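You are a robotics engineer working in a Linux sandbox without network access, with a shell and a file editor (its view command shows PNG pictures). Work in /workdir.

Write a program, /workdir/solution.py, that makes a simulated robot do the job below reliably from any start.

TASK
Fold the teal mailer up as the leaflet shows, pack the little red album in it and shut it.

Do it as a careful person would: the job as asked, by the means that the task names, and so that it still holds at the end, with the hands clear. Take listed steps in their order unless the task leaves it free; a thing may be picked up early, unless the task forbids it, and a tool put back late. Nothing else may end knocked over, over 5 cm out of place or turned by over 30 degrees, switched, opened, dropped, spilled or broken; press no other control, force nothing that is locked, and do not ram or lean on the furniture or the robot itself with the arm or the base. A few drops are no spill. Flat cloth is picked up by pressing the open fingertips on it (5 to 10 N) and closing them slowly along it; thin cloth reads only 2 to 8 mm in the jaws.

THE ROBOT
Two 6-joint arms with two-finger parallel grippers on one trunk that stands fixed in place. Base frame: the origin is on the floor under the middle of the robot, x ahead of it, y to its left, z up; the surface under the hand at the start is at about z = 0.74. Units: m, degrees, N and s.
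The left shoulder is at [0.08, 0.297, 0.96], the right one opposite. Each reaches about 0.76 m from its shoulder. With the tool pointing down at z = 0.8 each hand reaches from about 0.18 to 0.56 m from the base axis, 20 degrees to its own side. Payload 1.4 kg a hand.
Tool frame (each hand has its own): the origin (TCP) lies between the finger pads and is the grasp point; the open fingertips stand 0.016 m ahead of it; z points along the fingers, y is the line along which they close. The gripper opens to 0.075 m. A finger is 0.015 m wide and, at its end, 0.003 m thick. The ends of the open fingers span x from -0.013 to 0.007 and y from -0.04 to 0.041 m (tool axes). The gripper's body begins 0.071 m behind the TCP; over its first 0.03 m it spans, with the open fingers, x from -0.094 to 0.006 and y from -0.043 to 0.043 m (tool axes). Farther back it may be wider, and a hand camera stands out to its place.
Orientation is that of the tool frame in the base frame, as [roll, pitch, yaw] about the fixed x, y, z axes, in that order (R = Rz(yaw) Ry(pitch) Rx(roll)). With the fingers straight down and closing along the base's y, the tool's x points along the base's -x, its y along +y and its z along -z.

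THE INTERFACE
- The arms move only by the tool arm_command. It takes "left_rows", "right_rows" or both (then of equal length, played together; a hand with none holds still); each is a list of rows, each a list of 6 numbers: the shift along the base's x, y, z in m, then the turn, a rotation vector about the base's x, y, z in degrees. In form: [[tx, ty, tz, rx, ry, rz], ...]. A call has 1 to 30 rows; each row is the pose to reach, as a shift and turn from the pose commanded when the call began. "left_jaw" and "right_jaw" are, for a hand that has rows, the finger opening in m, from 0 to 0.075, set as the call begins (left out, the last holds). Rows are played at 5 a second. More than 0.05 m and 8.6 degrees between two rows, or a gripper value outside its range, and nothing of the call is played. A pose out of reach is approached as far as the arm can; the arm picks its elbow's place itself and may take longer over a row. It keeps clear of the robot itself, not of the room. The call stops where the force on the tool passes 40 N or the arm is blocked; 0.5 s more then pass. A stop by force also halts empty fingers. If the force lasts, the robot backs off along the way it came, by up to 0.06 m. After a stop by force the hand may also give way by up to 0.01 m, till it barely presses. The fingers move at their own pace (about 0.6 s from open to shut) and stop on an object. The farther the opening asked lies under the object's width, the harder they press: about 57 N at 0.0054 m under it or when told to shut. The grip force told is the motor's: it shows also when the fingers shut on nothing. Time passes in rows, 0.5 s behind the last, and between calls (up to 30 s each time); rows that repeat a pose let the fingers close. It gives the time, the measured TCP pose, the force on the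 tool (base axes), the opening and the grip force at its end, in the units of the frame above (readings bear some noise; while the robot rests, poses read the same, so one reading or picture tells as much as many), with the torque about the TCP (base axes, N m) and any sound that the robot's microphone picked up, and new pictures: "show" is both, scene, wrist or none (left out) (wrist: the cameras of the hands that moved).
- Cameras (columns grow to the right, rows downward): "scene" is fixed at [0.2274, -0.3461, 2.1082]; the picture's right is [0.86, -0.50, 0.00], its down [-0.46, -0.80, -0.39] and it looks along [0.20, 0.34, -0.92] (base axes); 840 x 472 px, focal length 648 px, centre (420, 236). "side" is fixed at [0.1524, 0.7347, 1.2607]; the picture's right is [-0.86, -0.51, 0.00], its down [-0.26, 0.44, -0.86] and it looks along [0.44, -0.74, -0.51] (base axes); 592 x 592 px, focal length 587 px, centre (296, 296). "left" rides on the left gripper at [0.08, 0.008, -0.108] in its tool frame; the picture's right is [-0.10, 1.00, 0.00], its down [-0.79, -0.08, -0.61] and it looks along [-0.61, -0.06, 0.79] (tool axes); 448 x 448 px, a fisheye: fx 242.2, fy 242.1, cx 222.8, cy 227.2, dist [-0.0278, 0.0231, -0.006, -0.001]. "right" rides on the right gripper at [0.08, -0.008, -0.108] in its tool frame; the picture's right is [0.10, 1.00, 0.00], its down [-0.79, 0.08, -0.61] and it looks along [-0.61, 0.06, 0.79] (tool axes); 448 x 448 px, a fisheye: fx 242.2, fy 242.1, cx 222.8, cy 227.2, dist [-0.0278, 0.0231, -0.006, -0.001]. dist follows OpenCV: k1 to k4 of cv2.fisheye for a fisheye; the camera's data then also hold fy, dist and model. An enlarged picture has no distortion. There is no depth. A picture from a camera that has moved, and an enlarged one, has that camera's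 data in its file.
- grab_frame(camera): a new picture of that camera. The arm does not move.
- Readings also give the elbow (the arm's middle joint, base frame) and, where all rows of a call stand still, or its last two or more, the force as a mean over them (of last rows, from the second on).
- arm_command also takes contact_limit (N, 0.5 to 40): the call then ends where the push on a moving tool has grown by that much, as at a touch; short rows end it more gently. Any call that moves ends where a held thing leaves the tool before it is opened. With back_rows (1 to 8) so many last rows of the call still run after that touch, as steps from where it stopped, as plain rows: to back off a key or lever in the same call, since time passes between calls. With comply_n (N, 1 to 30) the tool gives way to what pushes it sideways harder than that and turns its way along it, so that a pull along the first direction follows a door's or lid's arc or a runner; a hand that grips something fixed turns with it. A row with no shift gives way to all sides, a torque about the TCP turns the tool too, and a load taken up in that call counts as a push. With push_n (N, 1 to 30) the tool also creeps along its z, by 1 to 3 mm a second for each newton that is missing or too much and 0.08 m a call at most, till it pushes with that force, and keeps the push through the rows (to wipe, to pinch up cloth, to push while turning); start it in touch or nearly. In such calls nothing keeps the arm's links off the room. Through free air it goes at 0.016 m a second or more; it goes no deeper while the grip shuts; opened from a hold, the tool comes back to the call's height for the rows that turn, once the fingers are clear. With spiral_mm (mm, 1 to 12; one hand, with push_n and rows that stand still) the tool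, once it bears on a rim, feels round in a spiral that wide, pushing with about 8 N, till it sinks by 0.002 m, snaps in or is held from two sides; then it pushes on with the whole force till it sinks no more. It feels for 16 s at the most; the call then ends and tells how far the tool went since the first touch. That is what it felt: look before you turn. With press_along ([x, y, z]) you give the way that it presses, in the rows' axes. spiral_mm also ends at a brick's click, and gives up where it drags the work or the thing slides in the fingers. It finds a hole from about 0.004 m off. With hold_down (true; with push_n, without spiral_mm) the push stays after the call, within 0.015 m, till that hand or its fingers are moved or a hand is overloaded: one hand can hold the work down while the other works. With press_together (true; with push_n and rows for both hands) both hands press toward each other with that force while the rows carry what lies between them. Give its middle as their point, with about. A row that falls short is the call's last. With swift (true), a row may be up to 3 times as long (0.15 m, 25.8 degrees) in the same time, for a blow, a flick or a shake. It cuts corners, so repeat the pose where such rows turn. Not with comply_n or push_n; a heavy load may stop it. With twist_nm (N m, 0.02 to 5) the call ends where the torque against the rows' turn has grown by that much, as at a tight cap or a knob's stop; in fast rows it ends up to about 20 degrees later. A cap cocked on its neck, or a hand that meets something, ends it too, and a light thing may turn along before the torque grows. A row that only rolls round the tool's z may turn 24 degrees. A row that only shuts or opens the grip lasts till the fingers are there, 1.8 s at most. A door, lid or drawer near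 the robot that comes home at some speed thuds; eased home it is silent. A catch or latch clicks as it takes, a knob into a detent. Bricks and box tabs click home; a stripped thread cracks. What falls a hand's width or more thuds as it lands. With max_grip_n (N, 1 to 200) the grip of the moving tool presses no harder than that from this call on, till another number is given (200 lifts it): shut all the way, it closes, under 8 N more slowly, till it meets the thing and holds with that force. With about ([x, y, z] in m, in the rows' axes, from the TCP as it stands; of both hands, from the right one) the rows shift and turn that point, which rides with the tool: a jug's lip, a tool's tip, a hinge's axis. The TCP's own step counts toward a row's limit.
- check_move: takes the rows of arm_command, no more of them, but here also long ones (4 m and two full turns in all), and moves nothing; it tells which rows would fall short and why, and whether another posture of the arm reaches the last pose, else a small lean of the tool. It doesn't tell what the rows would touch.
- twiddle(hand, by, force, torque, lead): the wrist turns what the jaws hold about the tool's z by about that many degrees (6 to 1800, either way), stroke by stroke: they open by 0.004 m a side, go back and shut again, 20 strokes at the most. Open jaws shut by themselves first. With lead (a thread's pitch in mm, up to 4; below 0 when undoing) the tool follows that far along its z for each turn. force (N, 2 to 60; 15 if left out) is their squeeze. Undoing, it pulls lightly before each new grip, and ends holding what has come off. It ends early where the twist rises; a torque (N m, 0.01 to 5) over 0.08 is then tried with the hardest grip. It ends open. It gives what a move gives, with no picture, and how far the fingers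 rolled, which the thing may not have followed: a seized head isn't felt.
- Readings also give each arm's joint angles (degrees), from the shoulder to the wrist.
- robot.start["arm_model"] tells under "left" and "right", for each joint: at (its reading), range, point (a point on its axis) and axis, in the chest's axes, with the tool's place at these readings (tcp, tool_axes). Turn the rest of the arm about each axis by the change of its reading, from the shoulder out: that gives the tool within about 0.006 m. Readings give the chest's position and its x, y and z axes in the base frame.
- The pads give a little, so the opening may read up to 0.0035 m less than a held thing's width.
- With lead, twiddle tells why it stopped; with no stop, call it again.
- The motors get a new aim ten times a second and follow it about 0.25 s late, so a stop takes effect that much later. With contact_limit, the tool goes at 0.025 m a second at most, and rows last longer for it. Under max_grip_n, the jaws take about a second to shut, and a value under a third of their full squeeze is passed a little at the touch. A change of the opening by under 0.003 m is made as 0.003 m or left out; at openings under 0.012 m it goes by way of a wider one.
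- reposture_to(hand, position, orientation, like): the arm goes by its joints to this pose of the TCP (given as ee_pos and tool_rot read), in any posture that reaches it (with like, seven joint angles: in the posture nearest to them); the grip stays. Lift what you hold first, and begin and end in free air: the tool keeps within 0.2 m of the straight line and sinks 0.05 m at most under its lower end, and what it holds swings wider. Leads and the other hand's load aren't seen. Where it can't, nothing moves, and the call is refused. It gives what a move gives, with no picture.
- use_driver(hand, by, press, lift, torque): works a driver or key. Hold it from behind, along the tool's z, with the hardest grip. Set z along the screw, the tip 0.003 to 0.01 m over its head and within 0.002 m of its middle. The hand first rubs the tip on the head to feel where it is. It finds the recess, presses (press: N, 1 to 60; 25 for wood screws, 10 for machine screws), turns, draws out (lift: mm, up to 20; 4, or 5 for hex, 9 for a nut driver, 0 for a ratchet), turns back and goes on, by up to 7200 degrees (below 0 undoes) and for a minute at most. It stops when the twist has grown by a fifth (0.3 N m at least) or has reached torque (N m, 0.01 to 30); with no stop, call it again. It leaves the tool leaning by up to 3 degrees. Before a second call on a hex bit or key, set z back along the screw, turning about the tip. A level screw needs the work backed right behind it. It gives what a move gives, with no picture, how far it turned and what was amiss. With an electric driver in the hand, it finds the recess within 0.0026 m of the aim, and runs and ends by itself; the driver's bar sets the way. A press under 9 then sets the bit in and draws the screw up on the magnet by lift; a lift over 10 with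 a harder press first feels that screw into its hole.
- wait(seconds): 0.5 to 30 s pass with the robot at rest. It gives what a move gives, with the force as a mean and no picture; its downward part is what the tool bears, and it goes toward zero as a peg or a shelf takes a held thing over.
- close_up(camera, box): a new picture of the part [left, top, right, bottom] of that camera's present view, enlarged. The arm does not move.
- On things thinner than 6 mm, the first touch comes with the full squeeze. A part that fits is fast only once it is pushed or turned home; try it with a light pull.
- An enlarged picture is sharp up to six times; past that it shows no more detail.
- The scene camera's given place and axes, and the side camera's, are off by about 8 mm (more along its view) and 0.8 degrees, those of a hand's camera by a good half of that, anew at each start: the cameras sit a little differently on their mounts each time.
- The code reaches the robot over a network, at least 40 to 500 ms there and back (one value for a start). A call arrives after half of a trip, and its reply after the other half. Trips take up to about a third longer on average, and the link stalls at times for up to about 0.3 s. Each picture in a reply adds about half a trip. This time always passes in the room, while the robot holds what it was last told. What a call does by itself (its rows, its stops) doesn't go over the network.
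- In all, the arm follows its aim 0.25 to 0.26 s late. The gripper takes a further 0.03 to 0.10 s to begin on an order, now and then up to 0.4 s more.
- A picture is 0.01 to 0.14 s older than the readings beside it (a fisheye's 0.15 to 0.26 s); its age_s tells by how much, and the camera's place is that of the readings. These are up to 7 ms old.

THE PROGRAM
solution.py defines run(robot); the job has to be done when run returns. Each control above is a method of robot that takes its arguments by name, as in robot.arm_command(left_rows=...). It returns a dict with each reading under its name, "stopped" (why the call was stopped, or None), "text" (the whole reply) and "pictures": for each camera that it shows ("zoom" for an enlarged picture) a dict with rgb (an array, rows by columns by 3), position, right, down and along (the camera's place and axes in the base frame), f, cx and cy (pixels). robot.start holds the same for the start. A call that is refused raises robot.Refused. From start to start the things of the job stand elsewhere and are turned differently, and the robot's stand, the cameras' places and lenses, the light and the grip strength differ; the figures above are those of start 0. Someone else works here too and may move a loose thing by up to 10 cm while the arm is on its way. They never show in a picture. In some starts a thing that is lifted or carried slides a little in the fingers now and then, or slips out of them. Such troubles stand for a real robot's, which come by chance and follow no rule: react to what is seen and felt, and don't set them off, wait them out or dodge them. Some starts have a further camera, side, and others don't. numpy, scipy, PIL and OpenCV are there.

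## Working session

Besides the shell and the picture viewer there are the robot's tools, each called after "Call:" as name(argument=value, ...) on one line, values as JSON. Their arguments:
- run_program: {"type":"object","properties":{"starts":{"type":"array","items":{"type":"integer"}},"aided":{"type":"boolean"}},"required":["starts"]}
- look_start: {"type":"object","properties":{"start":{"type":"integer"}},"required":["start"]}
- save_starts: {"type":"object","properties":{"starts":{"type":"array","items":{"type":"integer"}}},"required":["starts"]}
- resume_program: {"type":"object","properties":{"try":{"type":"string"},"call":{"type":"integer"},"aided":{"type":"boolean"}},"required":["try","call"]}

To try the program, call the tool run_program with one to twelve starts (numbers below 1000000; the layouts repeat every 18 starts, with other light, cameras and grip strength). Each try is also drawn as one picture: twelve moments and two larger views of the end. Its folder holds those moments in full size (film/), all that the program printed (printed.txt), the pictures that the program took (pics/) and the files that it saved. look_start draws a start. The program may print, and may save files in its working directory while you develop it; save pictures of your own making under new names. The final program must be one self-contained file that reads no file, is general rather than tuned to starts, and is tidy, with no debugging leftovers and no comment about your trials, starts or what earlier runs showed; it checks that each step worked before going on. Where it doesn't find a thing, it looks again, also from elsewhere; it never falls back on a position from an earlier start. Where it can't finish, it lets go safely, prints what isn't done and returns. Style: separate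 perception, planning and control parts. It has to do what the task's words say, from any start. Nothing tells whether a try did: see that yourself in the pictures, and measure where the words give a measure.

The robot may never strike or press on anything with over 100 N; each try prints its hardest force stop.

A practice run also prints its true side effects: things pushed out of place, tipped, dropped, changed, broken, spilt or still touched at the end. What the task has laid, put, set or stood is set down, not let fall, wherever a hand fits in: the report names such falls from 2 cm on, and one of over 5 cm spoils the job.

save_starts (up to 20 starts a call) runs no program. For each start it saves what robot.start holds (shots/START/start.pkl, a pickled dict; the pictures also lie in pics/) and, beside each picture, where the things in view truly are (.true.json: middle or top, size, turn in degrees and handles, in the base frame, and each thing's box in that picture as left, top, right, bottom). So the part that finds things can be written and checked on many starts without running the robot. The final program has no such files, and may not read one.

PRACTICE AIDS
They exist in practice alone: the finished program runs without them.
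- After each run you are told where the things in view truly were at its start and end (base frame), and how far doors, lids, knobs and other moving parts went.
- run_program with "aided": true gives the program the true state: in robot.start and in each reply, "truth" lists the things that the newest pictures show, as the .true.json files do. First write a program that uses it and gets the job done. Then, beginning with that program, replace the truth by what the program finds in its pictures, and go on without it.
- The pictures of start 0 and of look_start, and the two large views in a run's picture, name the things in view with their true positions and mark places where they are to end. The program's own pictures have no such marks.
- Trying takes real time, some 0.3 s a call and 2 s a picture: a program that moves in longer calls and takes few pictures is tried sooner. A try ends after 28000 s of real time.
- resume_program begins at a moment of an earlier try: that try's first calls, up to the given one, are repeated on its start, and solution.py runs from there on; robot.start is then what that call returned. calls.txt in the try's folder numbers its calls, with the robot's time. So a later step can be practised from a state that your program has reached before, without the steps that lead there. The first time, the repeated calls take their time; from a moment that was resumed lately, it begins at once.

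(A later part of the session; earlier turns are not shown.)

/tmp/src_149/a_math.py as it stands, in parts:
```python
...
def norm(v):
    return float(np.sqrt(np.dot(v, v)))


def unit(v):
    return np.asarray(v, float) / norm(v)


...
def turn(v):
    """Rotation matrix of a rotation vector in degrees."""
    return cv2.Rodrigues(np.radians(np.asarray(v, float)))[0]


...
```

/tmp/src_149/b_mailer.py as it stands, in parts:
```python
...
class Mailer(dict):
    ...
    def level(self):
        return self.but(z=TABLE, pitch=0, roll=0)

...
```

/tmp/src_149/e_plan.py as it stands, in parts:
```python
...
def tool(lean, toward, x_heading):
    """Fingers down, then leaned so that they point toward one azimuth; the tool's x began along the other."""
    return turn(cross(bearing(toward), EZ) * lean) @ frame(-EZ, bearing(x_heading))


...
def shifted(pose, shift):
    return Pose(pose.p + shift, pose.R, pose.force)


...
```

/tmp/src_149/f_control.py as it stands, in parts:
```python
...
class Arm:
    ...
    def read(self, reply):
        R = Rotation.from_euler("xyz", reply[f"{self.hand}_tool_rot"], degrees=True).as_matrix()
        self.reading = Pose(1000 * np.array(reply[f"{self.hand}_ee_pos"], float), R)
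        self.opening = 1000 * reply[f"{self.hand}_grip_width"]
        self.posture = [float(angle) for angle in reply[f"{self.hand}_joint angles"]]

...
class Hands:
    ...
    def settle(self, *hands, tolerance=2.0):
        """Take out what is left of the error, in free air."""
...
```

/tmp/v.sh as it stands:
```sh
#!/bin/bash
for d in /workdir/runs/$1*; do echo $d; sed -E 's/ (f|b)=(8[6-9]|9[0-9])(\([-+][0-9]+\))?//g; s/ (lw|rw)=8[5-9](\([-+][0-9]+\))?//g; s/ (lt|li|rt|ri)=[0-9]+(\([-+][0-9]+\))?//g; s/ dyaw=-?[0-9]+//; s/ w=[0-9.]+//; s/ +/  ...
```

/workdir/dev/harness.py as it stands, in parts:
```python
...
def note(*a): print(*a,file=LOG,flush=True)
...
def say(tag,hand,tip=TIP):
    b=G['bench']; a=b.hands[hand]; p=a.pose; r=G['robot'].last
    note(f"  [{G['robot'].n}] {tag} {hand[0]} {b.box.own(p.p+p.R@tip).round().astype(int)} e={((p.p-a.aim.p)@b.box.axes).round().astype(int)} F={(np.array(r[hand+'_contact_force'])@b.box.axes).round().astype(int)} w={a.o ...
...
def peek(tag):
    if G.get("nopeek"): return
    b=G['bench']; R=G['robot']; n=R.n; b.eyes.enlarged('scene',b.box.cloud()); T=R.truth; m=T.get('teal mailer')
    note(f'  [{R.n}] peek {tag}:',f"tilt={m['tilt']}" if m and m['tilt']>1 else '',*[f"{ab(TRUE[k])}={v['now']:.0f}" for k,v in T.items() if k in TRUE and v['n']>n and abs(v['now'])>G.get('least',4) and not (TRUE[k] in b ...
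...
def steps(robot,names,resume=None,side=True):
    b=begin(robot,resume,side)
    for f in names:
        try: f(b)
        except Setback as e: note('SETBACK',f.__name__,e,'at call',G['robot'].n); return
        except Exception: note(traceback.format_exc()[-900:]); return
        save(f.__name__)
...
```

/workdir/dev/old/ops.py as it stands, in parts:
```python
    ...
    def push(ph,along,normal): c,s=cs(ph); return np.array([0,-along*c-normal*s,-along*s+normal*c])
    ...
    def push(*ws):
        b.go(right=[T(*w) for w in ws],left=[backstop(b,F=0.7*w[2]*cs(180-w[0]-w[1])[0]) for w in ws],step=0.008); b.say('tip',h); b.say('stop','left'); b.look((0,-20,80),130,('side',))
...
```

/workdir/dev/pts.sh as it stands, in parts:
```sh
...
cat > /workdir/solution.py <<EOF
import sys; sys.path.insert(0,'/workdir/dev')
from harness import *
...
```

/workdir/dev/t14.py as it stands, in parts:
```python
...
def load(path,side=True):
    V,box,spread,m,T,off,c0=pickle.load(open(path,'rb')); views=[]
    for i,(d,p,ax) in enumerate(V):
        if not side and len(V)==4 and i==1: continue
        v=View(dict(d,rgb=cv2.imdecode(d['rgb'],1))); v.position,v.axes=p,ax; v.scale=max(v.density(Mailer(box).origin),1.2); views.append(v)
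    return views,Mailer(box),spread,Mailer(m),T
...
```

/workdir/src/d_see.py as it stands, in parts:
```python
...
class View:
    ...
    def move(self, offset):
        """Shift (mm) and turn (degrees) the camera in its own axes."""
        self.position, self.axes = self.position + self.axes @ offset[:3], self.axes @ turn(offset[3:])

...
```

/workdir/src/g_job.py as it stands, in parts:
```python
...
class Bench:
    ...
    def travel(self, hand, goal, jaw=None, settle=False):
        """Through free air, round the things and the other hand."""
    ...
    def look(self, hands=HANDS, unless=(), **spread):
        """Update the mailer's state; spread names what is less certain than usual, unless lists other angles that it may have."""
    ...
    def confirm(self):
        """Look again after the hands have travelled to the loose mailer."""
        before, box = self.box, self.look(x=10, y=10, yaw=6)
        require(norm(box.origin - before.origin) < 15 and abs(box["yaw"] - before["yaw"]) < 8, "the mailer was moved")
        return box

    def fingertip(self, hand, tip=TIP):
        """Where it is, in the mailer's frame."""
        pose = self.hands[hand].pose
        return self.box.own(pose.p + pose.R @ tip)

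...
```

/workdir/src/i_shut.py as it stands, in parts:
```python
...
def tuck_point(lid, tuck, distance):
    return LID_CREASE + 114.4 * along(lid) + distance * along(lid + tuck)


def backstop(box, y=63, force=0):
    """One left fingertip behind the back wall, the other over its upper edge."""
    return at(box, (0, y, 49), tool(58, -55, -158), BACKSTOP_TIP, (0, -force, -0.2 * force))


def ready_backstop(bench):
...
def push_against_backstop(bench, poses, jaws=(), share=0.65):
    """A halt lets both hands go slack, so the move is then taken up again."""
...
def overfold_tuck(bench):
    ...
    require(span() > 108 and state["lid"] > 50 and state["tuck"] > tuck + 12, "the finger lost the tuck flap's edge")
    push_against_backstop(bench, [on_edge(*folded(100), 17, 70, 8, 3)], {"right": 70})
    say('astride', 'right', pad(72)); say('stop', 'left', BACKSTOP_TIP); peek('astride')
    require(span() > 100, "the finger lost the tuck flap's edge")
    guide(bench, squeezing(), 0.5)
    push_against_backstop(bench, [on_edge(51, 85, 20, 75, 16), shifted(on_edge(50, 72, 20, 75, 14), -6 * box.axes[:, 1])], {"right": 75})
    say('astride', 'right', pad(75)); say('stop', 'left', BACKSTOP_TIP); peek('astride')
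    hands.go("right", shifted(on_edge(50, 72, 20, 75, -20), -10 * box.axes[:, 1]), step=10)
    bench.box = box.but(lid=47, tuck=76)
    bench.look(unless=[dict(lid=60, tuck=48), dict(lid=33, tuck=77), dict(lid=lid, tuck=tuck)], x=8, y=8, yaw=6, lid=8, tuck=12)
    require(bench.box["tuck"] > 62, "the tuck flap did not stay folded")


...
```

```bash
cd /workdir; cat >> dev/harness.py <<'EOF'
def which(robot,tag,pattern='1[4-9]*'):
    """the saved state that robot.start continues"""
    import glob,re
    p=np.r_[robot.start['left_ee_pos'],robot.start['right_ee_pos']]*1000; best=[]
    for f in glob.glob(f'/workdir/runs/{pattern}/notes.txt'):
        for n in re.findall(rf'=== (?:{tag}) done at call (\d+)',open(f).read()):
            run=f.split('/')[-2]; a=pickle.load(open(f'/workdir/runs/{run}/state_{n}.pkl','rb'))['arms']
            best.append((round(norm(p-np.r_[a['left'].reading.p,a['right'].reading.p]),2),run,int(n)))
    d,run,n=min(best); note('resume',run,n,d); return run,n
EOF
for r in runs/145_* runs/146_start323 runs/159_*; do echo -n "$r: "; grep -B1 "bend_tuck done" $r/notes.txt | head -2 | sed -E 's/.* (l=[0-9]+(\([-+0-9]+\))? t=[-0-9]+).*/\1/; s/=== bend_tuck done at call//' | tr '\n' ' '; echo; done
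cat > /tmp/push.py <<'EOF'
import sys; sys.path.insert(0,'/workdir/dev')
from harness import *
def single(bench):
    hands, box, side = bench.hands, bench.box.level(), vec(-2, -5, 5)
    def on_edge(lid,tuck,push=0,off=0):
        point=tuck_point(lid,tuck,46.3)
        return at(box,point-off*EY,turn((8+0.75*max(0,lid+tuck-150))*EX)@tool(0,0,0),side,push*unit(LID_CREASE-point))
    def folded(tuck,push):
        return on_edge(min(lid,next(l for l in np.arange(45,88,0.5) if tuck_point(l,tuck,46.3)[2]<71)),tuck,push)
    def span():
        return bench.fingertip("left", BACKSTOP_TIP)[1] - bench.fingertip("right", side)[1]
    def show(): say('astride','right',side); say('stop','left',BACKSTOP_TIP); peek('astride')
    ready_backstop(bench)
    bench.travel("right", shifted(on_edge(box["lid"], box["tuck"], off=15), 25 * EZ), jaw=0, settle=True)
    box = bench.confirm().level(); lid,tuck=box['lid'],box['tuck']
    hands.move({"left": backstop(box), "right": on_edge(lid,tuck,off=10)}, step=10)
    hands.settle("right")
    push_against_backstop(bench,[on_edge(lid,tuck,off=-2),on_edge(lid,tuck,2),folded(max(45,tuck+8),4.5)]); show()
    for t,f in ((62,5.5),(70,6),(72,7),(72,8),(72,9.5),(72,11)):
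        if span()<136: break
        push_against_backstop(bench,[folded(t,f)]); show()
    for t,f in ((100,3),(120,2),(130,1.5)):
        push_against_backstop(bench,[folded(t,f)]); show()
    push_against_backstop(bench,[on_edge(55,100,1),on_edge(52,70,0,6)]); show()
    hands.go('right',shifted(on_edge(50,60,0,15),30*EZ),step=10); peek('off')
EOF
cat > solution.py <<'EOF'
exec(open('/tmp/push.py').read())
def run(robot): steps(robot,[lower_tuck_edge,single],resume=which(robot,'bend_tuck'))
EOF
```

```text
runs/145_start321:   [584] look [426  26] -48 z0 p0 r-0 n554 b3 | dxy=[-1  0] dyaw=0 tilt=0 b=91 l=78 lw=88 f=91(-4) rw=88 t=30 ri=87(+3)  584 
runs/145_start322:   [561] look [426  27] -50 z1 p0 r-0 n545 b1 | dxy=[1 0] dyaw=1 tilt=0 f=91 b=91 rt=93(-3) ri=86(+4) lw=88 l=68 rw=88 t=37  561 
runs/145_start323: 
runs/145_start324:   [574] look [425  29] -48 z0 p0 r-0 n630 b2 | dxy=[1 0] dyaw=-0 tilt=0 f=91(-4) b=91 rt=93(-3) lw=88 l=78 ri=86(+4) rw=88 t=29  574 
runs/145_start325: l=76 t=28  561 
runs/145_start326:   [577] look [428  20] -50 z0 p0 r-0 n562 b1 | dxy=[ 0 -1] dyaw=-1 tilt=0 b=91 l=77 lw=88 f=91(-4) li=87(+3) rw=88 t=27 rt=93(-3) ri=86(+4)  577 
runs/145_start327: l=76 t=35  596 
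runs/145_start328: l=74 t=28  553 
runs/145_start329: l=76 t=30  554 
runs/146_start323:   [560] look [427  23] -49 z0 p-0 r-0 n508 b6 | dxy=[0 1] dyaw=0 tilt=0 li=87(+3) lw=88 b=91 l=70 f=91(-4) t=30(+4) rw=88  560 
runs/159_start416:   [584] look [422  21] -49 z1 p0 r-0 n532 b2 | dxy=[0 0] dyaw=-0 tilt=0 b=91 l=77 lw=88(+3) f=91 rw=88 t=28(+3) ri=87(+3)  584 
runs/159_start420: 
runs/159_start424:   [618] look [426  24] -49 z1 p1 r-1 n495 b1 | dxy=[1 0] dyaw=0 tilt=0 lw=88 l=77 b=91 t=26 rw=88 lt=86(+4) li=93(-3) f=91(-3)  618 
runs/159_start425:   [570] look [427  24] -49 z0 p0 r-0 n526 b2 | dxy=[0 1] dyaw=-0 tilt=0 lt=86(+4) f=91(-6) b=91 ri=86(+4) lw=88 rt=93(-3) l=77 rw=88 t=37  570 
```

Call:
resume_program(try="159_start424", call=618, aided=true)

```text
start 424: the program ran to its end; ended at 1079 s after 27 calls; force stops 0; side effects: swap box back is still touched; picture: runs/161_start424/film.png
truly, at the start (base frame, m): teal mailer middle [0.318, 0.116, 0.741], turned -26.0 degrees; little red album middle [0.571, -0.074, 0.751], turned 17.0 degrees; teal mailer inside top [0.32, 0.12, 0.743], turned -26.0 degrees; teal mailer left lid wing middle [0.304, 0.314, 0.741], turned to 0.0 degrees (shut 90.0, open 0.0); teal mailer lid middle [0.394, 0.268, 0.741], turned to -0.0 degrees (shut 90.0, open 0.0); teal mailer back wall middle [0.356, 0.193, 0.741], turned to -0.0 degrees (shut 90.0, open 0.0); teal mailer tuck flap middle [0.429, 0.34, 0.741], turned to -0.0 degrees (shut 90.0, open 0.0); teal mailer left back ear middle [0.252, 0.243, 0.741], turned to 0.0 degrees (shut 90.0, open 0.0); teal mailer right lid wing middle [0.485, 0.224, 0.741], turned to 0.0 degrees (shut 90.0, open 0.0); teal mailer left outer wall middle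 [0.211, 0.17, 0.741], turned to -0.0 degrees (shut 90.0, open 0.0); teal mailer right back ear middle [0.459, 0.14, 0.741], turned to 0.0 degrees (shut 90.0, open 0.0); teal mailer left wall top middle [0.184, 0.183, 0.741], turned to 0.0 degrees (shut 90.0, open 0.0); teal mailer left inner wall middle [0.158, 0.196, 0.741], turned to 0.0 degrees (shut 90.0, open 0.0); teal mailer right outer wall middle [0.426, 0.063, 0.741], turned to -0.0 degrees (shut 90.0, open 0.0); teal mailer front wall middle [0.28, 0.04, 0.741], turned to 0.0 degrees (shut 90.0, open 0.0); teal mailer left front ear middle [0.177, 0.092, 0.741], turned to -0.0 degrees (shut 90.0, open 0.0)
truly, at the end (base frame, m): teal mailer middle [0.437, 0.027, 0.741], turned -50.0 degrees; teal mailer back wall middle [0.482, 0.065, 0.768], turned to 90.7 degrees (shut 90.0, open 0.0); teal mailer lid middle [0.448, 0.036, 0.83], turned to 50.5 degrees (shut 90.0, open 0.0); teal mailer tuck flap middle [0.397, -0.007, 0.859], turned to 57.4 degrees (shut 90.0, open 0.0); teal mailer left back ear middle [0.404, 0.117, 0.766], turned to 89.5 degrees (shut 90.0, open 0.0); teal mailer left lid wing middle [0.384, 0.091, 0.816], turned to 87.4 degrees (shut 90.0, open 0.0); teal mailer left wall top middle [0.379, 0.096, 0.795], turned to 86.0 degrees (shut 90.0, open 0.0); teal mailer right lid wing middle [0.491, -0.036, 0.816], turned to 87.4 degrees (shut 90.0, open 0.0); teal mailer left inner wall middle [0.382, 0.093, 0.769], turned to 93.2 degrees (shut 90.0, open 0.0); teal mailer right wall top middle [0.496, -0.041, 0.794], turned to 91.0 degrees (shut 90.0, open 0.0); teal mailer left outer wall middle [0.377, 0.099, 0.768], turned to 89.5 degrees (shut 90.0, open 0.0); teal mailer right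 inner wall middle [0.493, -0.038, 0.768], turned to 88.2 degrees (shut 90.0, open 0.0); teal mailer right outer wall middle [0.498, -0.044, 0.768], turned to 89.5 degrees (shut 90.0, open 0.0); teal mailer front wall middle [0.393, -0.011, 0.768], turned to 90.6 degrees (shut 90.0, open 0.0); mailer leaflet middle [0.692, 0.454, 0.873], turned -45.0 degrees
truly, parts that move: teal mailer left lid wing turns from 90 (shut) to 0 (open) degrees: 0 at the start, 0 to 88.3 on the way, 87.4 at the end; teal mailer lid turns from 90 (shut) to 0 (open) degrees: -0 at the start, -0 to 76.9 on the way, 50.5 at the end; teal mailer back wall turns from 90 (shut) to 0 (open) degrees: -0 at the start, -0 to 91.4 on the way, 90.7 at the end; teal mailer tuck flap turns from 90 (shut) to 0 (open) degrees: -0 at the start, -0 to 100.3 on the way, 57.4 at the end; teal mailer left back ear turns from 90 (shut) to 0 (open) degrees: 0 at the start, 0 to 89.5 on the way, 89.5 at the end; teal mailer right lid wing turns from 90 (shut) to 0 (open) degrees: 0 at the start, 0 to 88.2 on the way, 87.4 at the end; teal mailer left outer wall turns from 90 (shut) to 0 (open) degrees: -0 at the start, -0 to 89.5 on the way, 89.5 at the end; teal mailer right back ear turns from 90 (shut) to 0 (open) degrees: 0 at the start, 0 to 0 on the way, 0 at the end
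```

Call:
resume_program(try="159_start416", call=584, aided=true)

```text
start 416: the program ran to its end; ended at 1053 s after 26 calls; force stops 0; side effects: swap box back is still touched; picture: runs/162_start416/film.png
truly, at the start (base frame, m): teal mailer middle [0.348, 0.107, 0.741], turned -29.0 degrees; little red album middle [0.642, -0.091, 0.751], turned -81.0 degrees; teal mailer inside top [0.35, 0.111, 0.743], turned -29.0 degrees; teal mailer back wall middle [0.389, 0.182, 0.741], turned to -0.0 degrees (shut 90.0, open 0.0); teal mailer left back ear middle [0.286, 0.236, 0.741], turned to 0.0 degrees (shut 90.0, open 0.0); teal mailer left outer wall middle [0.243, 0.164, 0.741], turned to -0.0 degrees (shut 90.0, open 0.0); teal mailer lid middle [0.429, 0.256, 0.741], turned to -0.0 degrees (shut 90.0, open 0.0); teal mailer left lid wing middle [0.341, 0.306, 0.741], turned to 0.0 degrees (shut 90.0, open 0.0); teal mailer left wall top middle [0.216, 0.179, 0.741], turned to 0.0 degrees (shut 90.0, open 0.0); teal mailer left inner wall middle [0.191, 0.193, 0.741], turned to 0.0 degrees (shut 90.0, open 0.0); teal mailer right back ear middle [0.49, 0.126, 0.741], turned to 0.0 degrees (shut 90.0, open 0.0); teal mailer front wall middle [0.307, 0.032, 0.741], turned to 0.0 degrees (shut 90.0, open 0.0); teal mailer left front ear middle [0.206, 0.088, 0.741], turned to -0.0 degrees (shut 90.0, open 0.0); teal mailer right lid wing middle [0.519, 0.209, 0.741], turned to 0.0 degrees (shut 90.0, open 0.0); teal mailer right outer wall middle [0.453, 0.05, 0.741], turned to -0.0 degrees (shut 90.0, open 0.0); teal mailer tuck flap middle [0.467, 0.327, 0.741], turned to -0.0 degrees (shut 90.0, open 0.0)
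truly, at the end (base frame, m): teal mailer middle [0.423, 0.021, 0.741], turned -49.0 degrees; little red album middle [0.425, 0.017, 0.754], turned 41.0 degrees; teal mailer inside top [0.426, 0.024, 0.743], turned -49.0 degrees; teal mailer back wall middle [0.467, 0.06, 0.768], turned to 90.6 degrees (shut 90.0, open 0.0); teal mailer tuck flap middle [0.386, -0.011, 0.858], turned to 69.1 degrees (shut 90.0, open 0.0); teal mailer lid middle [0.434, 0.031, 0.832], turned to 49.1 degrees (shut 90.0, open 0.0); teal mailer left back ear middle [0.388, 0.111, 0.766], turned to 89.5 degrees (shut 90.0, open 0.0); teal mailer left lid wing middle [0.369, 0.084, 0.818], turned to 87.2 degrees (shut 90.0, open 0.0); teal mailer left wall top middle [0.363, 0.089, 0.794], turned to 91.5 degrees (shut 90.0, open 0.0); teal mailer left inner wall middle [0.366, 0.086, 0.768], turned to 87.7 degrees (shut 90.0, open 0.0); teal mailer right back ear middle [0.507, -0.025, 0.766], turned to 89.5 degrees (shut 90.0, open 0.0); teal mailer right lid wing middle [0.478, -0.041, 0.818], turned to 87.2 degrees (shut 90.0, open 0.0); teal mailer left outer wall middle [0.361, 0.092, 0.768], turned to 89.5 degrees (shut 90.0, open 0.0); teal mailer right wall top middle [0.482, -0.047, 0.794], turned to 92.5 degrees (shut 90.0, open 0.0); teal mailer right inner wall middle [0.479, -0.044, 0.768], turned to 86.7 degrees (shut 90.0, open 0.0); teal mailer front wall middle [0.378, -0.018, 0.768], turned to 90.6 degrees (shut 90.0, open 0.0)
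truly, parts that move: teal mailer back wall turns from 90 (shut) to 0 (open) degrees: -0 at the start, -0 to 92.3 on the way, 90.6 at the end; teal mailer left back ear turns from 90 (shut) to 0 (open) degrees: 0 at the start, -10.2 to 153.1 on the way, 89.5 at the end; teal mailer left outer wall turns from 90 (shut) to 0 (open) degrees: -0 at the start, -0 to 90.5 on the way, 89.5 at the end; teal mailer lid turns from 90 (shut) to 0 (open) degrees: -0 at the start, -3 to 87.8 on the way, 49.1 at the end; teal mailer left lid wing turns from 90 (shut) to 0 (open) degrees: 0 at the start, -3.3 to 95.1 on the way, 87.2 at the end; teal mailer left wall top turns from 90 (shut) to 0 (open) degrees: 0 at the start, -0.2 to 96.4 on the way, 91.5 at the end; teal mailer left inner wall turns from 90 (shut) to 0 (open) degrees: 0 at the start, -0.9 to 111.5 on the way, 87.7 at the end; teal mailer right back ear turns from 90 (shut) to 0 (open) degrees: 0 at the start, -0.9 to 141.8 on the way, 89.5 at the end
```

```bash
cd /workdir; /tmp/v.sh 161; /tmp/v.sh 162
```

```text
/workdir/runs/161_start424
resume 159_start424 618 0.56
=== lower_tuck_edge done at call 618
 look [426 23] -49 z1 p1 r-0 n548 b1 | dxy=[ 2 -1] tilt=0 l=74 t=26
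 astride r [ -3 -86 72] e=[-3 4 1] F=[ 0 -6 1] stop l [ 1 65 52]  l=73 t=37
 astride r [ -2 -77 72] e=[-2 4 2] F=[ 0 -8 1] stop l [ 3 69 52]  l=71 t=45
 astride r [ -2 -74 71] e=[-2 3 1] F=[ 0 -9 0] stop l [ 3 69 52]  l=70 t=52
 astride r [ -2 -70 73] e=[-3 5 2] F=[ 0 -9 1] stop l [ 3 69 50]  l=68 t=58
 astride r [ -3 -58 75] e=[-4 17 4] F=[ 0 -7 0] stop l [ 2 68 50]  l=60 t=85
 astride r [ -3 -47 76] e=[-3 8 6] F=[ 0 -1 0] stop l [ 0 68 50]  l=57 t=97
 astride r [ -1 -46 67] e=[-1 -7 -3] F=[ 0 0 -1] stop l [ 3 70 53]  l=60 t=97
 astride r [ 1 -41 61] e=[ 0 -10 -8] F=[ 1 -3 1] stop l [ 4 71 49]  l=60 t=100
 astride r [ -1 -73 101] e=[-2 2 0] F=[ 0 0 -1] stop l [ 2 71 49]  l=50 t=57
  l=50 t=57
=== single done at call 645
/workdir/runs/162_start416
resume 159_start416 584 0.52
=== lower_tuck_edge done at call 584
 look [423 22] -49 z1 p0 r-0 n558 b1 | dxy=[0 0] tilt=0 t=28 l=75
 astride r [ 0 -92 69] e=[ 0 -1 -1] F=[ 0 -7 0] stop l [ 0 63 43]  t=46 l=73
 astride r [ -1 -83 70] e=[-1 -1 0] F=[ 1 -8 1] stop l [ 0 64 43]  tilt=4 t=58 l=72
 astride r [ 0 -74 73] e=[-1 3 3] F=[ 1 -9 1] stop l [ 0 65 43]  tilt=4 t=72 l=68
 astride r [ -2 -62 76] e=[-1 13 6] F=[ 1 -7 0] stop l [ 0 64 44]  tilt=2 t=92 l=60
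 astride r [ -2 -50 76] e=[-2 5 6] F=[-1 0 1] stop l [-1 62 45]  t=109 l=56
 astride r [ 0 -46 68] e=[ 0 -7 -1] F=[-1 -1 -1] stop l [ 0 63 45]  t=114 l=58
 astride r [ 0 -39 64] e=[ 0 -7 -5] F=[ 0 -2 2] stop l [ 0 63 45]  t=122 l=58
 astride r [ -1 -74 102] e=[-1 2 2] F=[ 0 0 -1] stop l [ 1 64 47]  t=69 l=49
  t=69 l=49
=== single done at call 610
```

```bash
cd /workdir; python - <<'EOF'
s=open('/tmp/push.py').read()
s=s.replace("""    for t,f in ((100,3),(120,2),(130,1.5)):
        push_against_backstop(bench,[folded(t,f)]); show()
""","""    push_against_backstop(bench,[folded(100,3.5),folded(118,3)]); show()
    for f in (3,4,5,6,7):
        if span()<97: break
        push_against_backstop(bench,[folded(132,f)]); show()
""")
s+="""    bench.box = box.but(lid=47, tuck=76)
    bench.look(unless=[dict(lid=60, tuck=48), dict(lid=33, tuck=77), dict(lid=lid, tuck=tuck)], x=8, y=8, yaw=6, lid=8, tuck=12)
"""
open('/tmp/push.py','w').write(s)
EOF
cat > solution.py <<'EOF'
exec(open('/tmp/push.py').read())
def run(robot): steps(robot,[lower_tuck_edge,single,enter_tuck,press_lid],resume=which(robot,'bend_tuck'))
EOF
```

```text
(no output)
```

Call:
resume_program(try="159_start424", call=618, aided=true)

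```text
start 424: the program ran to its end; ended at 1148 s after 80 calls; force stops 0; side effects: none; picture: runs/163_start424/film.png
truly, at the start (base frame, m): teal mailer middle [0.318, 0.116, 0.741], turned -26.0 degrees; little red album middle [0.571, -0.074, 0.751], turned 17.0 degrees; teal mailer inside top [0.32, 0.12, 0.743], turned -26.0 degrees; teal mailer left lid wing middle [0.304, 0.314, 0.741], turned to 0.0 degrees (shut 90.0, open 0.0); teal mailer lid middle [0.394, 0.268, 0.741], turned to -0.0 degrees (shut 90.0, open 0.0); teal mailer back wall middle [0.356, 0.193, 0.741], turned to -0.0 degrees (shut 90.0, open 0.0); teal mailer tuck flap middle [0.429, 0.34, 0.741], turned to -0.0 degrees (shut 90.0, open 0.0); teal mailer left back ear middle [0.252, 0.243, 0.741], turned to 0.0 degrees (shut 90.0, open 0.0); teal mailer right lid wing middle [0.485, 0.224, 0.741], turned to 0.0 degrees (shut 90.0, open 0.0); teal mailer left outer wall middle [0.211, 0.17, 0.741], turned to -0.0 degrees (shut 90.0, open 0.0); teal mailer right back ear middle [0.459, 0.14, 0.741], turned to 0.0 degrees (shut 90.0, open 0.0); teal mailer left wall top middle [0.184, 0.183, 0.741], turned to 0.0 degrees (shut 90.0, open 0.0); teal mailer left inner wall middle [0.158, 0.196, 0.741], turned to 0.0 degrees (shut 90.0, open 0.0); teal mailer right outer wall middle [0.426, 0.063, 0.741], turned to -0.0 degrees (shut 90.0, open 0.0); teal mailer front wall middle [0.28, 0.04, 0.741], turned to 0.0 degrees (shut 90.0, open 0.0); teal mailer left front ear middle [0.177, 0.092, 0.741], turned to -0.0 degrees (shut 90.0, open 0.0)
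truly, at the end (base frame, m): teal mailer middle [0.443, 0.027, 0.741], turned -48.0 degrees; teal mailer left wall top middle [0.383, 0.095, 0.795], turned to 85.8 degrees (shut 90.0, open 0.0); teal mailer left outer wall middle [0.38, 0.097, 0.768], turned to 89.5 degrees (shut 90.0, open 0.0); teal mailer left inner wall middle [0.385, 0.092, 0.769], turned to 93.4 degrees (shut 90.0, open 0.0); teal mailer left lid wing middle [0.388, 0.089, 0.773], turned to 88.8 degrees (shut 90.0, open 0.0); teal mailer right wall top middle [0.503, -0.04, 0.794], turned to 90.9 degrees (shut 90.0, open 0.0); teal mailer front wall middle [0.398, -0.012, 0.768], turned to 89.6 degrees (shut 90.0, open 0.0); teal mailer tuck flap middle [0.401, -0.01, 0.767], turned to 88.0 degrees (shut 90.0, open 0.0); teal mailer right lid wing middle [0.497, -0.034, 0.773], turned to 88.8 degrees (shut 90.0, open 0.0); teal mailer lid middle [0.443, 0.028, 0.792], turned to 91.5 degrees (shut 90.0, open 0.0); teal mailer right inner wall middle [0.5, -0.037, 0.768], turned to 88.4 degrees (shut 90.0, open 0.0); teal mailer right outer wall middle [0.505, -0.042, 0.768], turned to 89.5 degrees (shut 90.0, open 0.0); teal mailer back wall middle [0.486, 0.066, 0.768], turned to 90.9 degrees (shut 90.0, open 0.0); mailer leaflet middle [0.692, 0.454, 0.873], turned -45.0 degrees
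truly, parts that move: teal mailer left lid wing turns from 90 (shut) to 0 (open) degrees: 0 at the start, 0 to 88.8 on the way, 88.8 at the end; teal mailer lid turns from 90 (shut) to 0 (open) degrees: -0 at the start, -0 to 91.5 on the way, 91.5 at the end; teal mailer back wall turns from 90 (shut) to 0 (open) degrees: -0 at the start, -0 to 91.4 on the way, 90.9 at the end; teal mailer tuck flap turns from 90 (shut) to 0 (open) degrees: -0 at the start, -0 to 122.3 on the way, 88 at the end; teal mailer left back ear turns from 90 (shut) to 0 (open) degrees: 0 at the start, 0 to 89.5 on the way, 89.5 at the end; teal mailer right lid wing turns from 90 (shut) to 0 (open) degrees: 0 at the start, 0 to 88.8 on the way, 88.8 at the end; teal mailer left outer wall turns from 90 (shut) to 0 (open) degrees: -0 at the start, -0 to 89.5 on the way, 89.5 at the end; teal mailer right back ear turns from 90 (shut) to 0 (open) degrees: 0 at the start, 0 to 0 on the way, 0 at the end
```

Call:
resume_program(try="159_start416", call=584, aided=true)

```text
start 416: the program ran to its end; ended at 1122 s after 76 calls; force stops 0; side effects: none; picture: runs/164_start416/film.png
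truly, at the start (base frame, m): teal mailer middle [0.348, 0.107, 0.741], turned -29.0 degrees; little red album middle [0.642, -0.091, 0.751], turned -81.0 degrees; teal mailer inside top [0.35, 0.111, 0.743], turned -29.0 degrees; teal mailer back wall middle [0.389, 0.182, 0.741], turned to -0.0 degrees (shut 90.0, open 0.0); teal mailer left back ear middle [0.286, 0.236, 0.741], turned to 0.0 degrees (shut 90.0, open 0.0); teal mailer left outer wall middle [0.243, 0.164, 0.741], turned to -0.0 degrees (shut 90.0, open 0.0); teal mailer lid middle [0.429, 0.256, 0.741], turned to -0.0 degrees (shut 90.0, open 0.0); teal mailer left lid wing middle [0.341, 0.306, 0.741], turned to 0.0 degrees (shut 90.0, open 0.0); teal mailer left wall top middle [0.216, 0.179, 0.741], turned to 0.0 degrees (shut 90.0, open 0.0); teal mailer left inner wall middle [0.191, 0.193, 0.741], turned to 0.0 degrees (shut 90.0, open 0.0); teal mailer right back ear middle [0.49, 0.126, 0.741], turned to 0.0 degrees (shut 90.0, open 0.0); teal mailer front wall middle [0.307, 0.032, 0.741], turned to 0.0 degrees (shut 90.0, open 0.0); teal mailer left front ear middle [0.206, 0.088, 0.741], turned to -0.0 degrees (shut 90.0, open 0.0); teal mailer right lid wing middle [0.519, 0.209, 0.741], turned to 0.0 degrees (shut 90.0, open 0.0); teal mailer right outer wall middle [0.453, 0.05, 0.741], turned to -0.0 degrees (shut 90.0, open 0.0); teal mailer tuck flap middle [0.467, 0.327, 0.741], turned to -0.0 degrees (shut 90.0, open 0.0)
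truly, at the end (base frame, m): teal mailer middle [0.422, 0.02, 0.741], turned -49.0 degrees; teal mailer left wall top middle [0.362, 0.088, 0.794], turned to 91.5 degrees (shut 90.0, open 0.0); teal mailer left outer wall middle [0.36, 0.09, 0.768], turned to 89.5 degrees (shut 90.0, open 0.0); teal mailer left lid wing middle [0.367, 0.082, 0.773], turned to 88.8 degrees (shut 90.0, open 0.0); teal mailer left inner wall middle [0.365, 0.085, 0.768], turned to 87.8 degrees (shut 90.0, open 0.0); teal mailer right wall top middle [0.481, -0.048, 0.794], turned to 92.5 degrees (shut 90.0, open 0.0); teal mailer front wall middle [0.377, -0.019, 0.768], turned to 89.6 degrees (shut 90.0, open 0.0); teal mailer tuck flap middle [0.379, -0.017, 0.767], turned to 88.0 degrees (shut 90.0, open 0.0); teal mailer right lid wing middle [0.476, -0.042, 0.773], turned to 88.8 degrees (shut 90.0, open 0.0); teal mailer lid middle [0.422, 0.02, 0.792], turned to 91.5 degrees (shut 90.0, open 0.0); teal mailer right inner wall middle [0.478, -0.045, 0.768], turned to 86.7 degrees (shut 90.0, open 0.0); teal mailer right outer wall middle [0.483, -0.051, 0.768], turned to 89.5 degrees (shut 90.0, open 0.0); teal mailer back wall middle [0.466, 0.058, 0.768], turned to 90.8 degrees (shut 90.0, open 0.0)
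truly, parts that move: teal mailer back wall turns from 90 (shut) to 0 (open) degrees: -0 at the start, -0 to 91.4 on the way, 90.8 at the end; teal mailer left back ear turns from 90 (shut) to 0 (open) degrees: 0 at the start, 0 to 89.5 on the way, 89.5 at the end; teal mailer left outer wall turns from 90 (shut) to 0 (open) degrees: -0 at the start, -0 to 89.5 on the way, 89.5 at the end; teal mailer lid turns from 90 (shut) to 0 (open) degrees: -0 at the start, -0 to 91.5 on the way, 91.5 at the end; teal mailer left lid wing turns from 90 (shut) to 0 (open) degrees: 0 at the start, 0 to 88.8 on the way, 88.8 at the end; teal mailer left wall top turns from 90 (shut) to 0 (open) degrees: 0 at the start, 0 to 91.5 on the way, 91.5 at the end; teal mailer left inner wall turns from 90 (shut) to 0 (open) degrees: 0 at the start, 0 to 87.8 on the way, 87.8 at the end; teal mailer right back ear turns from 90 (shut) to 0 (open) degrees: 0 at the start, 0 to 0 on the way, 0 at the end
```

```bash
cd /workdir; /tmp/v.sh 163; /tmp/v.sh 164
```

```text
/workdir/runs/163_start424
resume 159_start424 618 0.56
=== lower_tuck_edge done at call 618
 look [426 23] -49 z1 p1 r-0 n549 b1 | dxy=[ 2 -1] tilt=0 l=74 t=26
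 astride r [ -1 -85 74] e=[-1 5 3] F=[ 0 -7 0] stop l [ 3 63 56]  l=73 t=40
 astride r [ 0 -77 73] e=[0 4 3] F=[-1 -7 1] stop l [ 4 65 57]  l=72 t=47
 astride r [ 0 -73 72] e=[0 3 2] F=[ 1 -9 0] stop l [ 4 66 57]  l=71 t=53
 astride r [ 0 -66 75] e=[0 9 5] F=[-1 -9 1] stop l [ 4 66 57]  l=66 t=66
 astride r [ 2 -45 69] e=[ 1 -5 -2] F=[ 0 -1 -1] stop l [ 4 67 58]  l=62 t=99
 astride r [ 2 -34 66] e=[ 1 -5 -4] F=[ 0 -3 1] stop l [ 4 67 58]  l=61 t=115
 astride r [ 2 -26 72] e=[1 2 2] F=[ 1 -3 1] stop l [ 4 67 58]  l=58 t=122
 astride r [ 1 -71 103] e=[1 4 2] F=[ 1 -1 -3] stop l [ 4 68 59]  l=48 t=67
  l=48 t=67
 look [436 29] -48 z1 p-0 r-0 n660 b2 | dxy=[ 1 -1] tilt=0 l=48 t=67
=== single done at call 650
 look [438 31] -48 z2 p1 r-0 n554 b2 | dxy=[4 0] tilt=0 l=48 t=67(+3)
 flap r [ 1 -42 88] e=[0 0 1] F=[ 0 -7 1] stop l [ 0 62 44]  l=56 t=105
 astride r [ 1 -49 78] e=[ 1 -6 -3] F=[ 0 -1 3] stop l [ 0 63 47]  l=61 t=98
 astride r [ 2 -47 72] e=[ 2 -7 -5] F=[ 0 -6 2] stop l [ 1 64 47]  l=66 t=105
 astride r [ 2 -47 68] e=[ 3 -7 -4] F=[ 1 -2 2] stop l [ 1 64 47]  l=68 t=104
 astride r [ 2 -48 63] e=[ 4 -7 -3] F=[ 0 -3 4] stop l [ 1 64 47]  l=70 t=104
 astride r [ 2 -48 59] e=[ 5 -6 0] F=[ 1 -2 4] stop l [ 1 65 47]  l=72 t=103
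 astride r [ 1 -48 58] e=[ 5 -5 2] F=[ 0 -3 4] stop l [ 2 65 47]  l=73 t=103
 open r [ 2 -66 62] e=[0 2 2] F=[-1 -3 0]  l=72 t=101
 look [440 31] -48 z1 p1 r-1 n485 b2 | dxy=[3 0] tilt=0 l=72 t=101
=== enter_tuck done at call 681
 look [439 31] -48 z0 p1 r-0 n481 b19 | dxy=[1 0] tilt=0 l=72 t=101
 press r [ 1 -39 49] e=[ 1 -3 -8] F=[0 0 9]  l=92 t=88
 look [438 30] -48 z0 p-0 r-0 n800 b6 | dxy=[ 0 -1] tilt=0 l=92 t=88(+24)
=== press_lid done at call 698
/workdir/runs/164_start416
resume 159_start416 584 0.47
=== lower_tuck_edge done at call 584
 look [423 21] -49 z1 p-0 r-0 n566 b1 | dxy=[0 0] tilt=0 t=28 l=75
 astride r [ -2 -92 69] e=[-2 -1 -1] F=[ 1 -8 1] stop l [ 0 63 43]  t=45 l=74
 astride r [ -2 -80 69] e=[-2 2 -1] F=[ 0 -9 1] stop l [ 0 65 43]  tilt=4 t=60 l=73
 astride r [ -2 -71 72] e=[-2 7 3] F=[ 0 -8 0] stop l [ 0 66 44]  tilt=4 t=76 l=68
 astride r [ -3 -58 78] e=[-3 18 7] F=[ 1 -8 -1] stop l [ 0 63 45]  t=98 l=57
 astride r [ -1 -43 71] e=[-1 -2 1] F=[ 0 -1 -1] stop l [ 1 64 46]  t=118 l=58
 astride r [ 0 -32 67] e=[ 0 -3 -2] F=[ 0 -2 2] stop l [ 1 64 45]  t=128 l=57
 astride r [ -1 -75 102] e=[-1 1 1] F=[ 0 1 -1] stop l [ 1 64 48]  t=71 l=48
  t=71 l=48
 look [422 19] -49 z0 p0 r-0 n668 b1 | dxy=[ 0 -1] tilt=0 t=71 l=48
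=== single done at call 613
 look [422 20] -49 z1 p0 r-0 n650 b1 | dxy=[ 0 -1] tilt=0 t=71 l=48
 flap r [ -2 -40 91] e=[-2 2 3] F=[ 0 -7 2] stop l [ 1 64 48]  t=116 l=54
 astride r [ -2 -44 81] e=[-2 -1 -2] F=[ 1 -2 1] stop l [ 1 64 48]  t=115 l=59
 astride r [ -2 -45 79] e=[-3 -1 3] F=[-1 -2 5] stop l [ 1 64 48]  t=115 l=60
 astride r [ -2 -44 70] e=[-5 1 3] F=[-1 -4 5] stop l [ 1 64 48]  t=120 l=66
 astride r [ -1 -45 66] e=[-5 2 6] F=[-1 -3 5] stop l [ 1 64 48]  t=120 l=69
 astride r [ -1 -48 58] e=[-6 3 6] F=[-1 -3 5] stop l [ 2 64 48]  t=119 l=75
 astride r [ -1 -48 57] e=[-7 4 7] F=[-2 -3 4] stop l [ 2 65 48]  t=118 l=75
 open r [ -2 -67 65] e=[-1 3 4] F=[ 1 -4 1]  t=101 l=73
 look [421 19] -49 z0 p0 r-0 n573 b1 | dxy=[ 0 -2] tilt=0 t=101 l=73
=== enter_tuck done at call 642
 look [421 20] -49 z-0 p1 r0 n442 b1 | dxy=[ 0 -1] tilt=0 t=101 l=73
 press r [ -1 -40 52] e=[ 0 -4 -5] F=[ 1 1 10]  t=88 l=92
 look [419 20] -49 z1 p0 r-0 n855 b10 | dxy=[-2 -1] tilt=0 t=88 l=92
=== press_lid done at call 660
```

```bash
cd /workdir; sed -n 112,130p runs/159_start425/notes.txt | cut -c1-220; ls runs/159_start425 | grep -v -E "^(look|state|album)_" ; sed -n 470,480p runs/159_start425/calls.txt | cut -c1-200; grep -l "held thing" runs/1[3-5][0-9]_*/printed.txt runs/1[3-5][0-9]_*/notes.txt 2>/dev/null | wc -l; grep -h "SETBACK pack_album" runs/1[2-5][0-9]_*/notes.txt | cut -c1-150 | sort | uniq -c; grep -H "Trying again" runs/149_*/printed.txt runs/158_*/printed.txt | cut -c6-150
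```

```text
=== set_mailer_aside done at call 441
  [443] album (array([ 611., -181.,  751.]), 70) (array([3.4, 3.3]), 1)
  [448] album (array([ 612., -178.,  751.]), 74) (array([4.2, 5.6]), 5)
  [450] pressed r [272 217  27] e=[ 0 -1  4] F=[ 0  1 13] w=0.0
  [451] drawn r [268 197  26] e=[0 3 3] F=[0 5 6] w=0.0
  [455] album (array([ 498., -158.,  751.]), 76) (array([6. , 3.2]), 1)
  [460] album (array([ 495., -159.,  751.]), 75) (array([3.8, 1.7]), 0)
  [466] album r [250 104  12] e=[1 2 3] F=[ 0 -1  4] w=55.4
  [474] look [388  89] -89 z0 p-0 r0 n562 b3 | dxy=[0 2] dyaw=-0 tilt=0 lt=86(+4) f=89 b=89 ri=86(+4) rt=93(-3)
   ! 477 ['stopped in row 7 (right hand): the held thing left the tool; the commanded pose is now the measured one']
SETBACK pack_album stopped in row 7 (right hand): the held thing left the tool; the commanded pose is now the measured one
  [484] look [389  89] -89 z0 p-0 r0 n502 b14 | dxy=[-1  2] dyaw=-0 tilt=0 lt=86(+4) f=89 b=89 rt=93(-3)
=== recover done at call 484
  [489] look [388  89] -89 z0 p0 r0 n659 b12 | dxy=[-1  2] dyaw=-0 tilt=0 lt=86(+4) f=89 b=89 ri=86(+4) rt=93(-3)
  [490] album (array([386.,  77., 754.]), 6) (array([-1.5,  2.3]), 2)
   album in box (array([12., -3., 14.]), np.float64(4.948563030285371))
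=== pack_album done at call 490
  [496] look [389  89] -89 z1 p0 r0 n732 b14 | dxy=[0 2] dyaw=-0 tilt=0 lt=86(+4) ri=86(+4) rt=93(-3)
  [504] look [389  89] -89 z1 p0 r0 n719 b15 | dxy=[0 2] dyaw=-0 tilt=0 lt=86(+4) ri=86(+4) lw=3 rt=93(-3)
calls.txt
film
film.png
notes.txt
pics
printed.txt
sightings.pkl
solution.py
470 705.8 s arm_command
471 705.9 s close_up
472 706.0 s close_up
473 706.1 s grab_frame
474 706.2 s grab_frame
475 708.4 s arm_command
476 709.6 s arm_command
477 712.9 s arm_command
478 714.4 s arm_command
479 715.8 s arm_command
480 721.6 s arm_command
12
      1 SETBACK pack_album stopped in row 4 (right hand): the force on the tool passed its limit at 40 N (the readings are from after the stop); the commanded
      3 SETBACK pack_album stopped in row 5 (right hand): the force on the tool passed its limit at 40 N (the readings are from after the stop); the commanded
      3 SETBACK pack_album stopped in row 7 (right hand): the force on the tool passed its limit at 40 N (the readings are from after the stop); the commanded
      1 SETBACK pack_album stopped in row 7 (right hand): the held thing left the tool; the commanded pose is now the measured one
      2 SETBACK pack_album stopped in row 8 (right hand): the arm was blocked (hand on something outside); the commanded pose is now the measured one
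      3 SETBACK pack_album stopped in row 8 (right hand): the force on the tool passed its limit at 40 N (the readings are from after the stop); the commanded
      2 SETBACK pack_album stopped in row 9 (right hand): the force on the tool passed its limit at 40 N (the readings are from after the stop); the commanded
      5 SETBACK pack_album the album could not be slid
149_start404/printed.txt:Trying again, because the left wall sprang open
149_start404/printed.txt:Trying again, because the left wall sprang open
149_start404/printed.txt:Trying again, because the left wall sprang open
149_start404/printed.txt:Trying again, because the left wall sprang open
149_start408/printed.txt:Trying again, because the finger lost the tuck flap's edge
149_start409/printed.txt:Trying again, because the finger lost the tuck flap's edge
158_start414/printed.txt:Trying again, because the finger lost the tuck flap's edge
158_start416/printed.txt:Trying again, because the finger lost the tuck flap's edge
158_start416/printed.txt:Trying again, because the mailer has slid too far from its place
158_start416/printed.txt:Trying again, because the right hand found no way
158_start416/printed.txt:Trying again, because the right hand found no way
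158_start417/printed.txt:Trying again, because the tuck flap did not stay folded
158_start420/printed.txt:Trying again, because the left back ear did not stay in
158_start420/printed.txt:Trying again, because the left back ear did not stay in
158_start420/printed.txt:Trying again, because the finger did not get under the side flap
158_start420/printed.txt:Trying again, because the finger did not get under the side flap
158_start420/printed.txt:Trying again, because the right wall sprang open
158_start420/printed.txt:Trying again, because the finger did not get under the side flap
158_start424/printed.txt:Trying again, because the tuck flap did not stay folded
158_start424/printed.txt:Trying again, because the tuck flap did not go in behind the front wall
158_start424/printed.txt:Trying again, because the tuck flap did not go in behind the front wall
158_start424/printed.txt:Trying again, because the tuck flap did not go in behind the front wall
158_start425/printed.txt:Trying again, because the finger lost the tuck flap's edge
```

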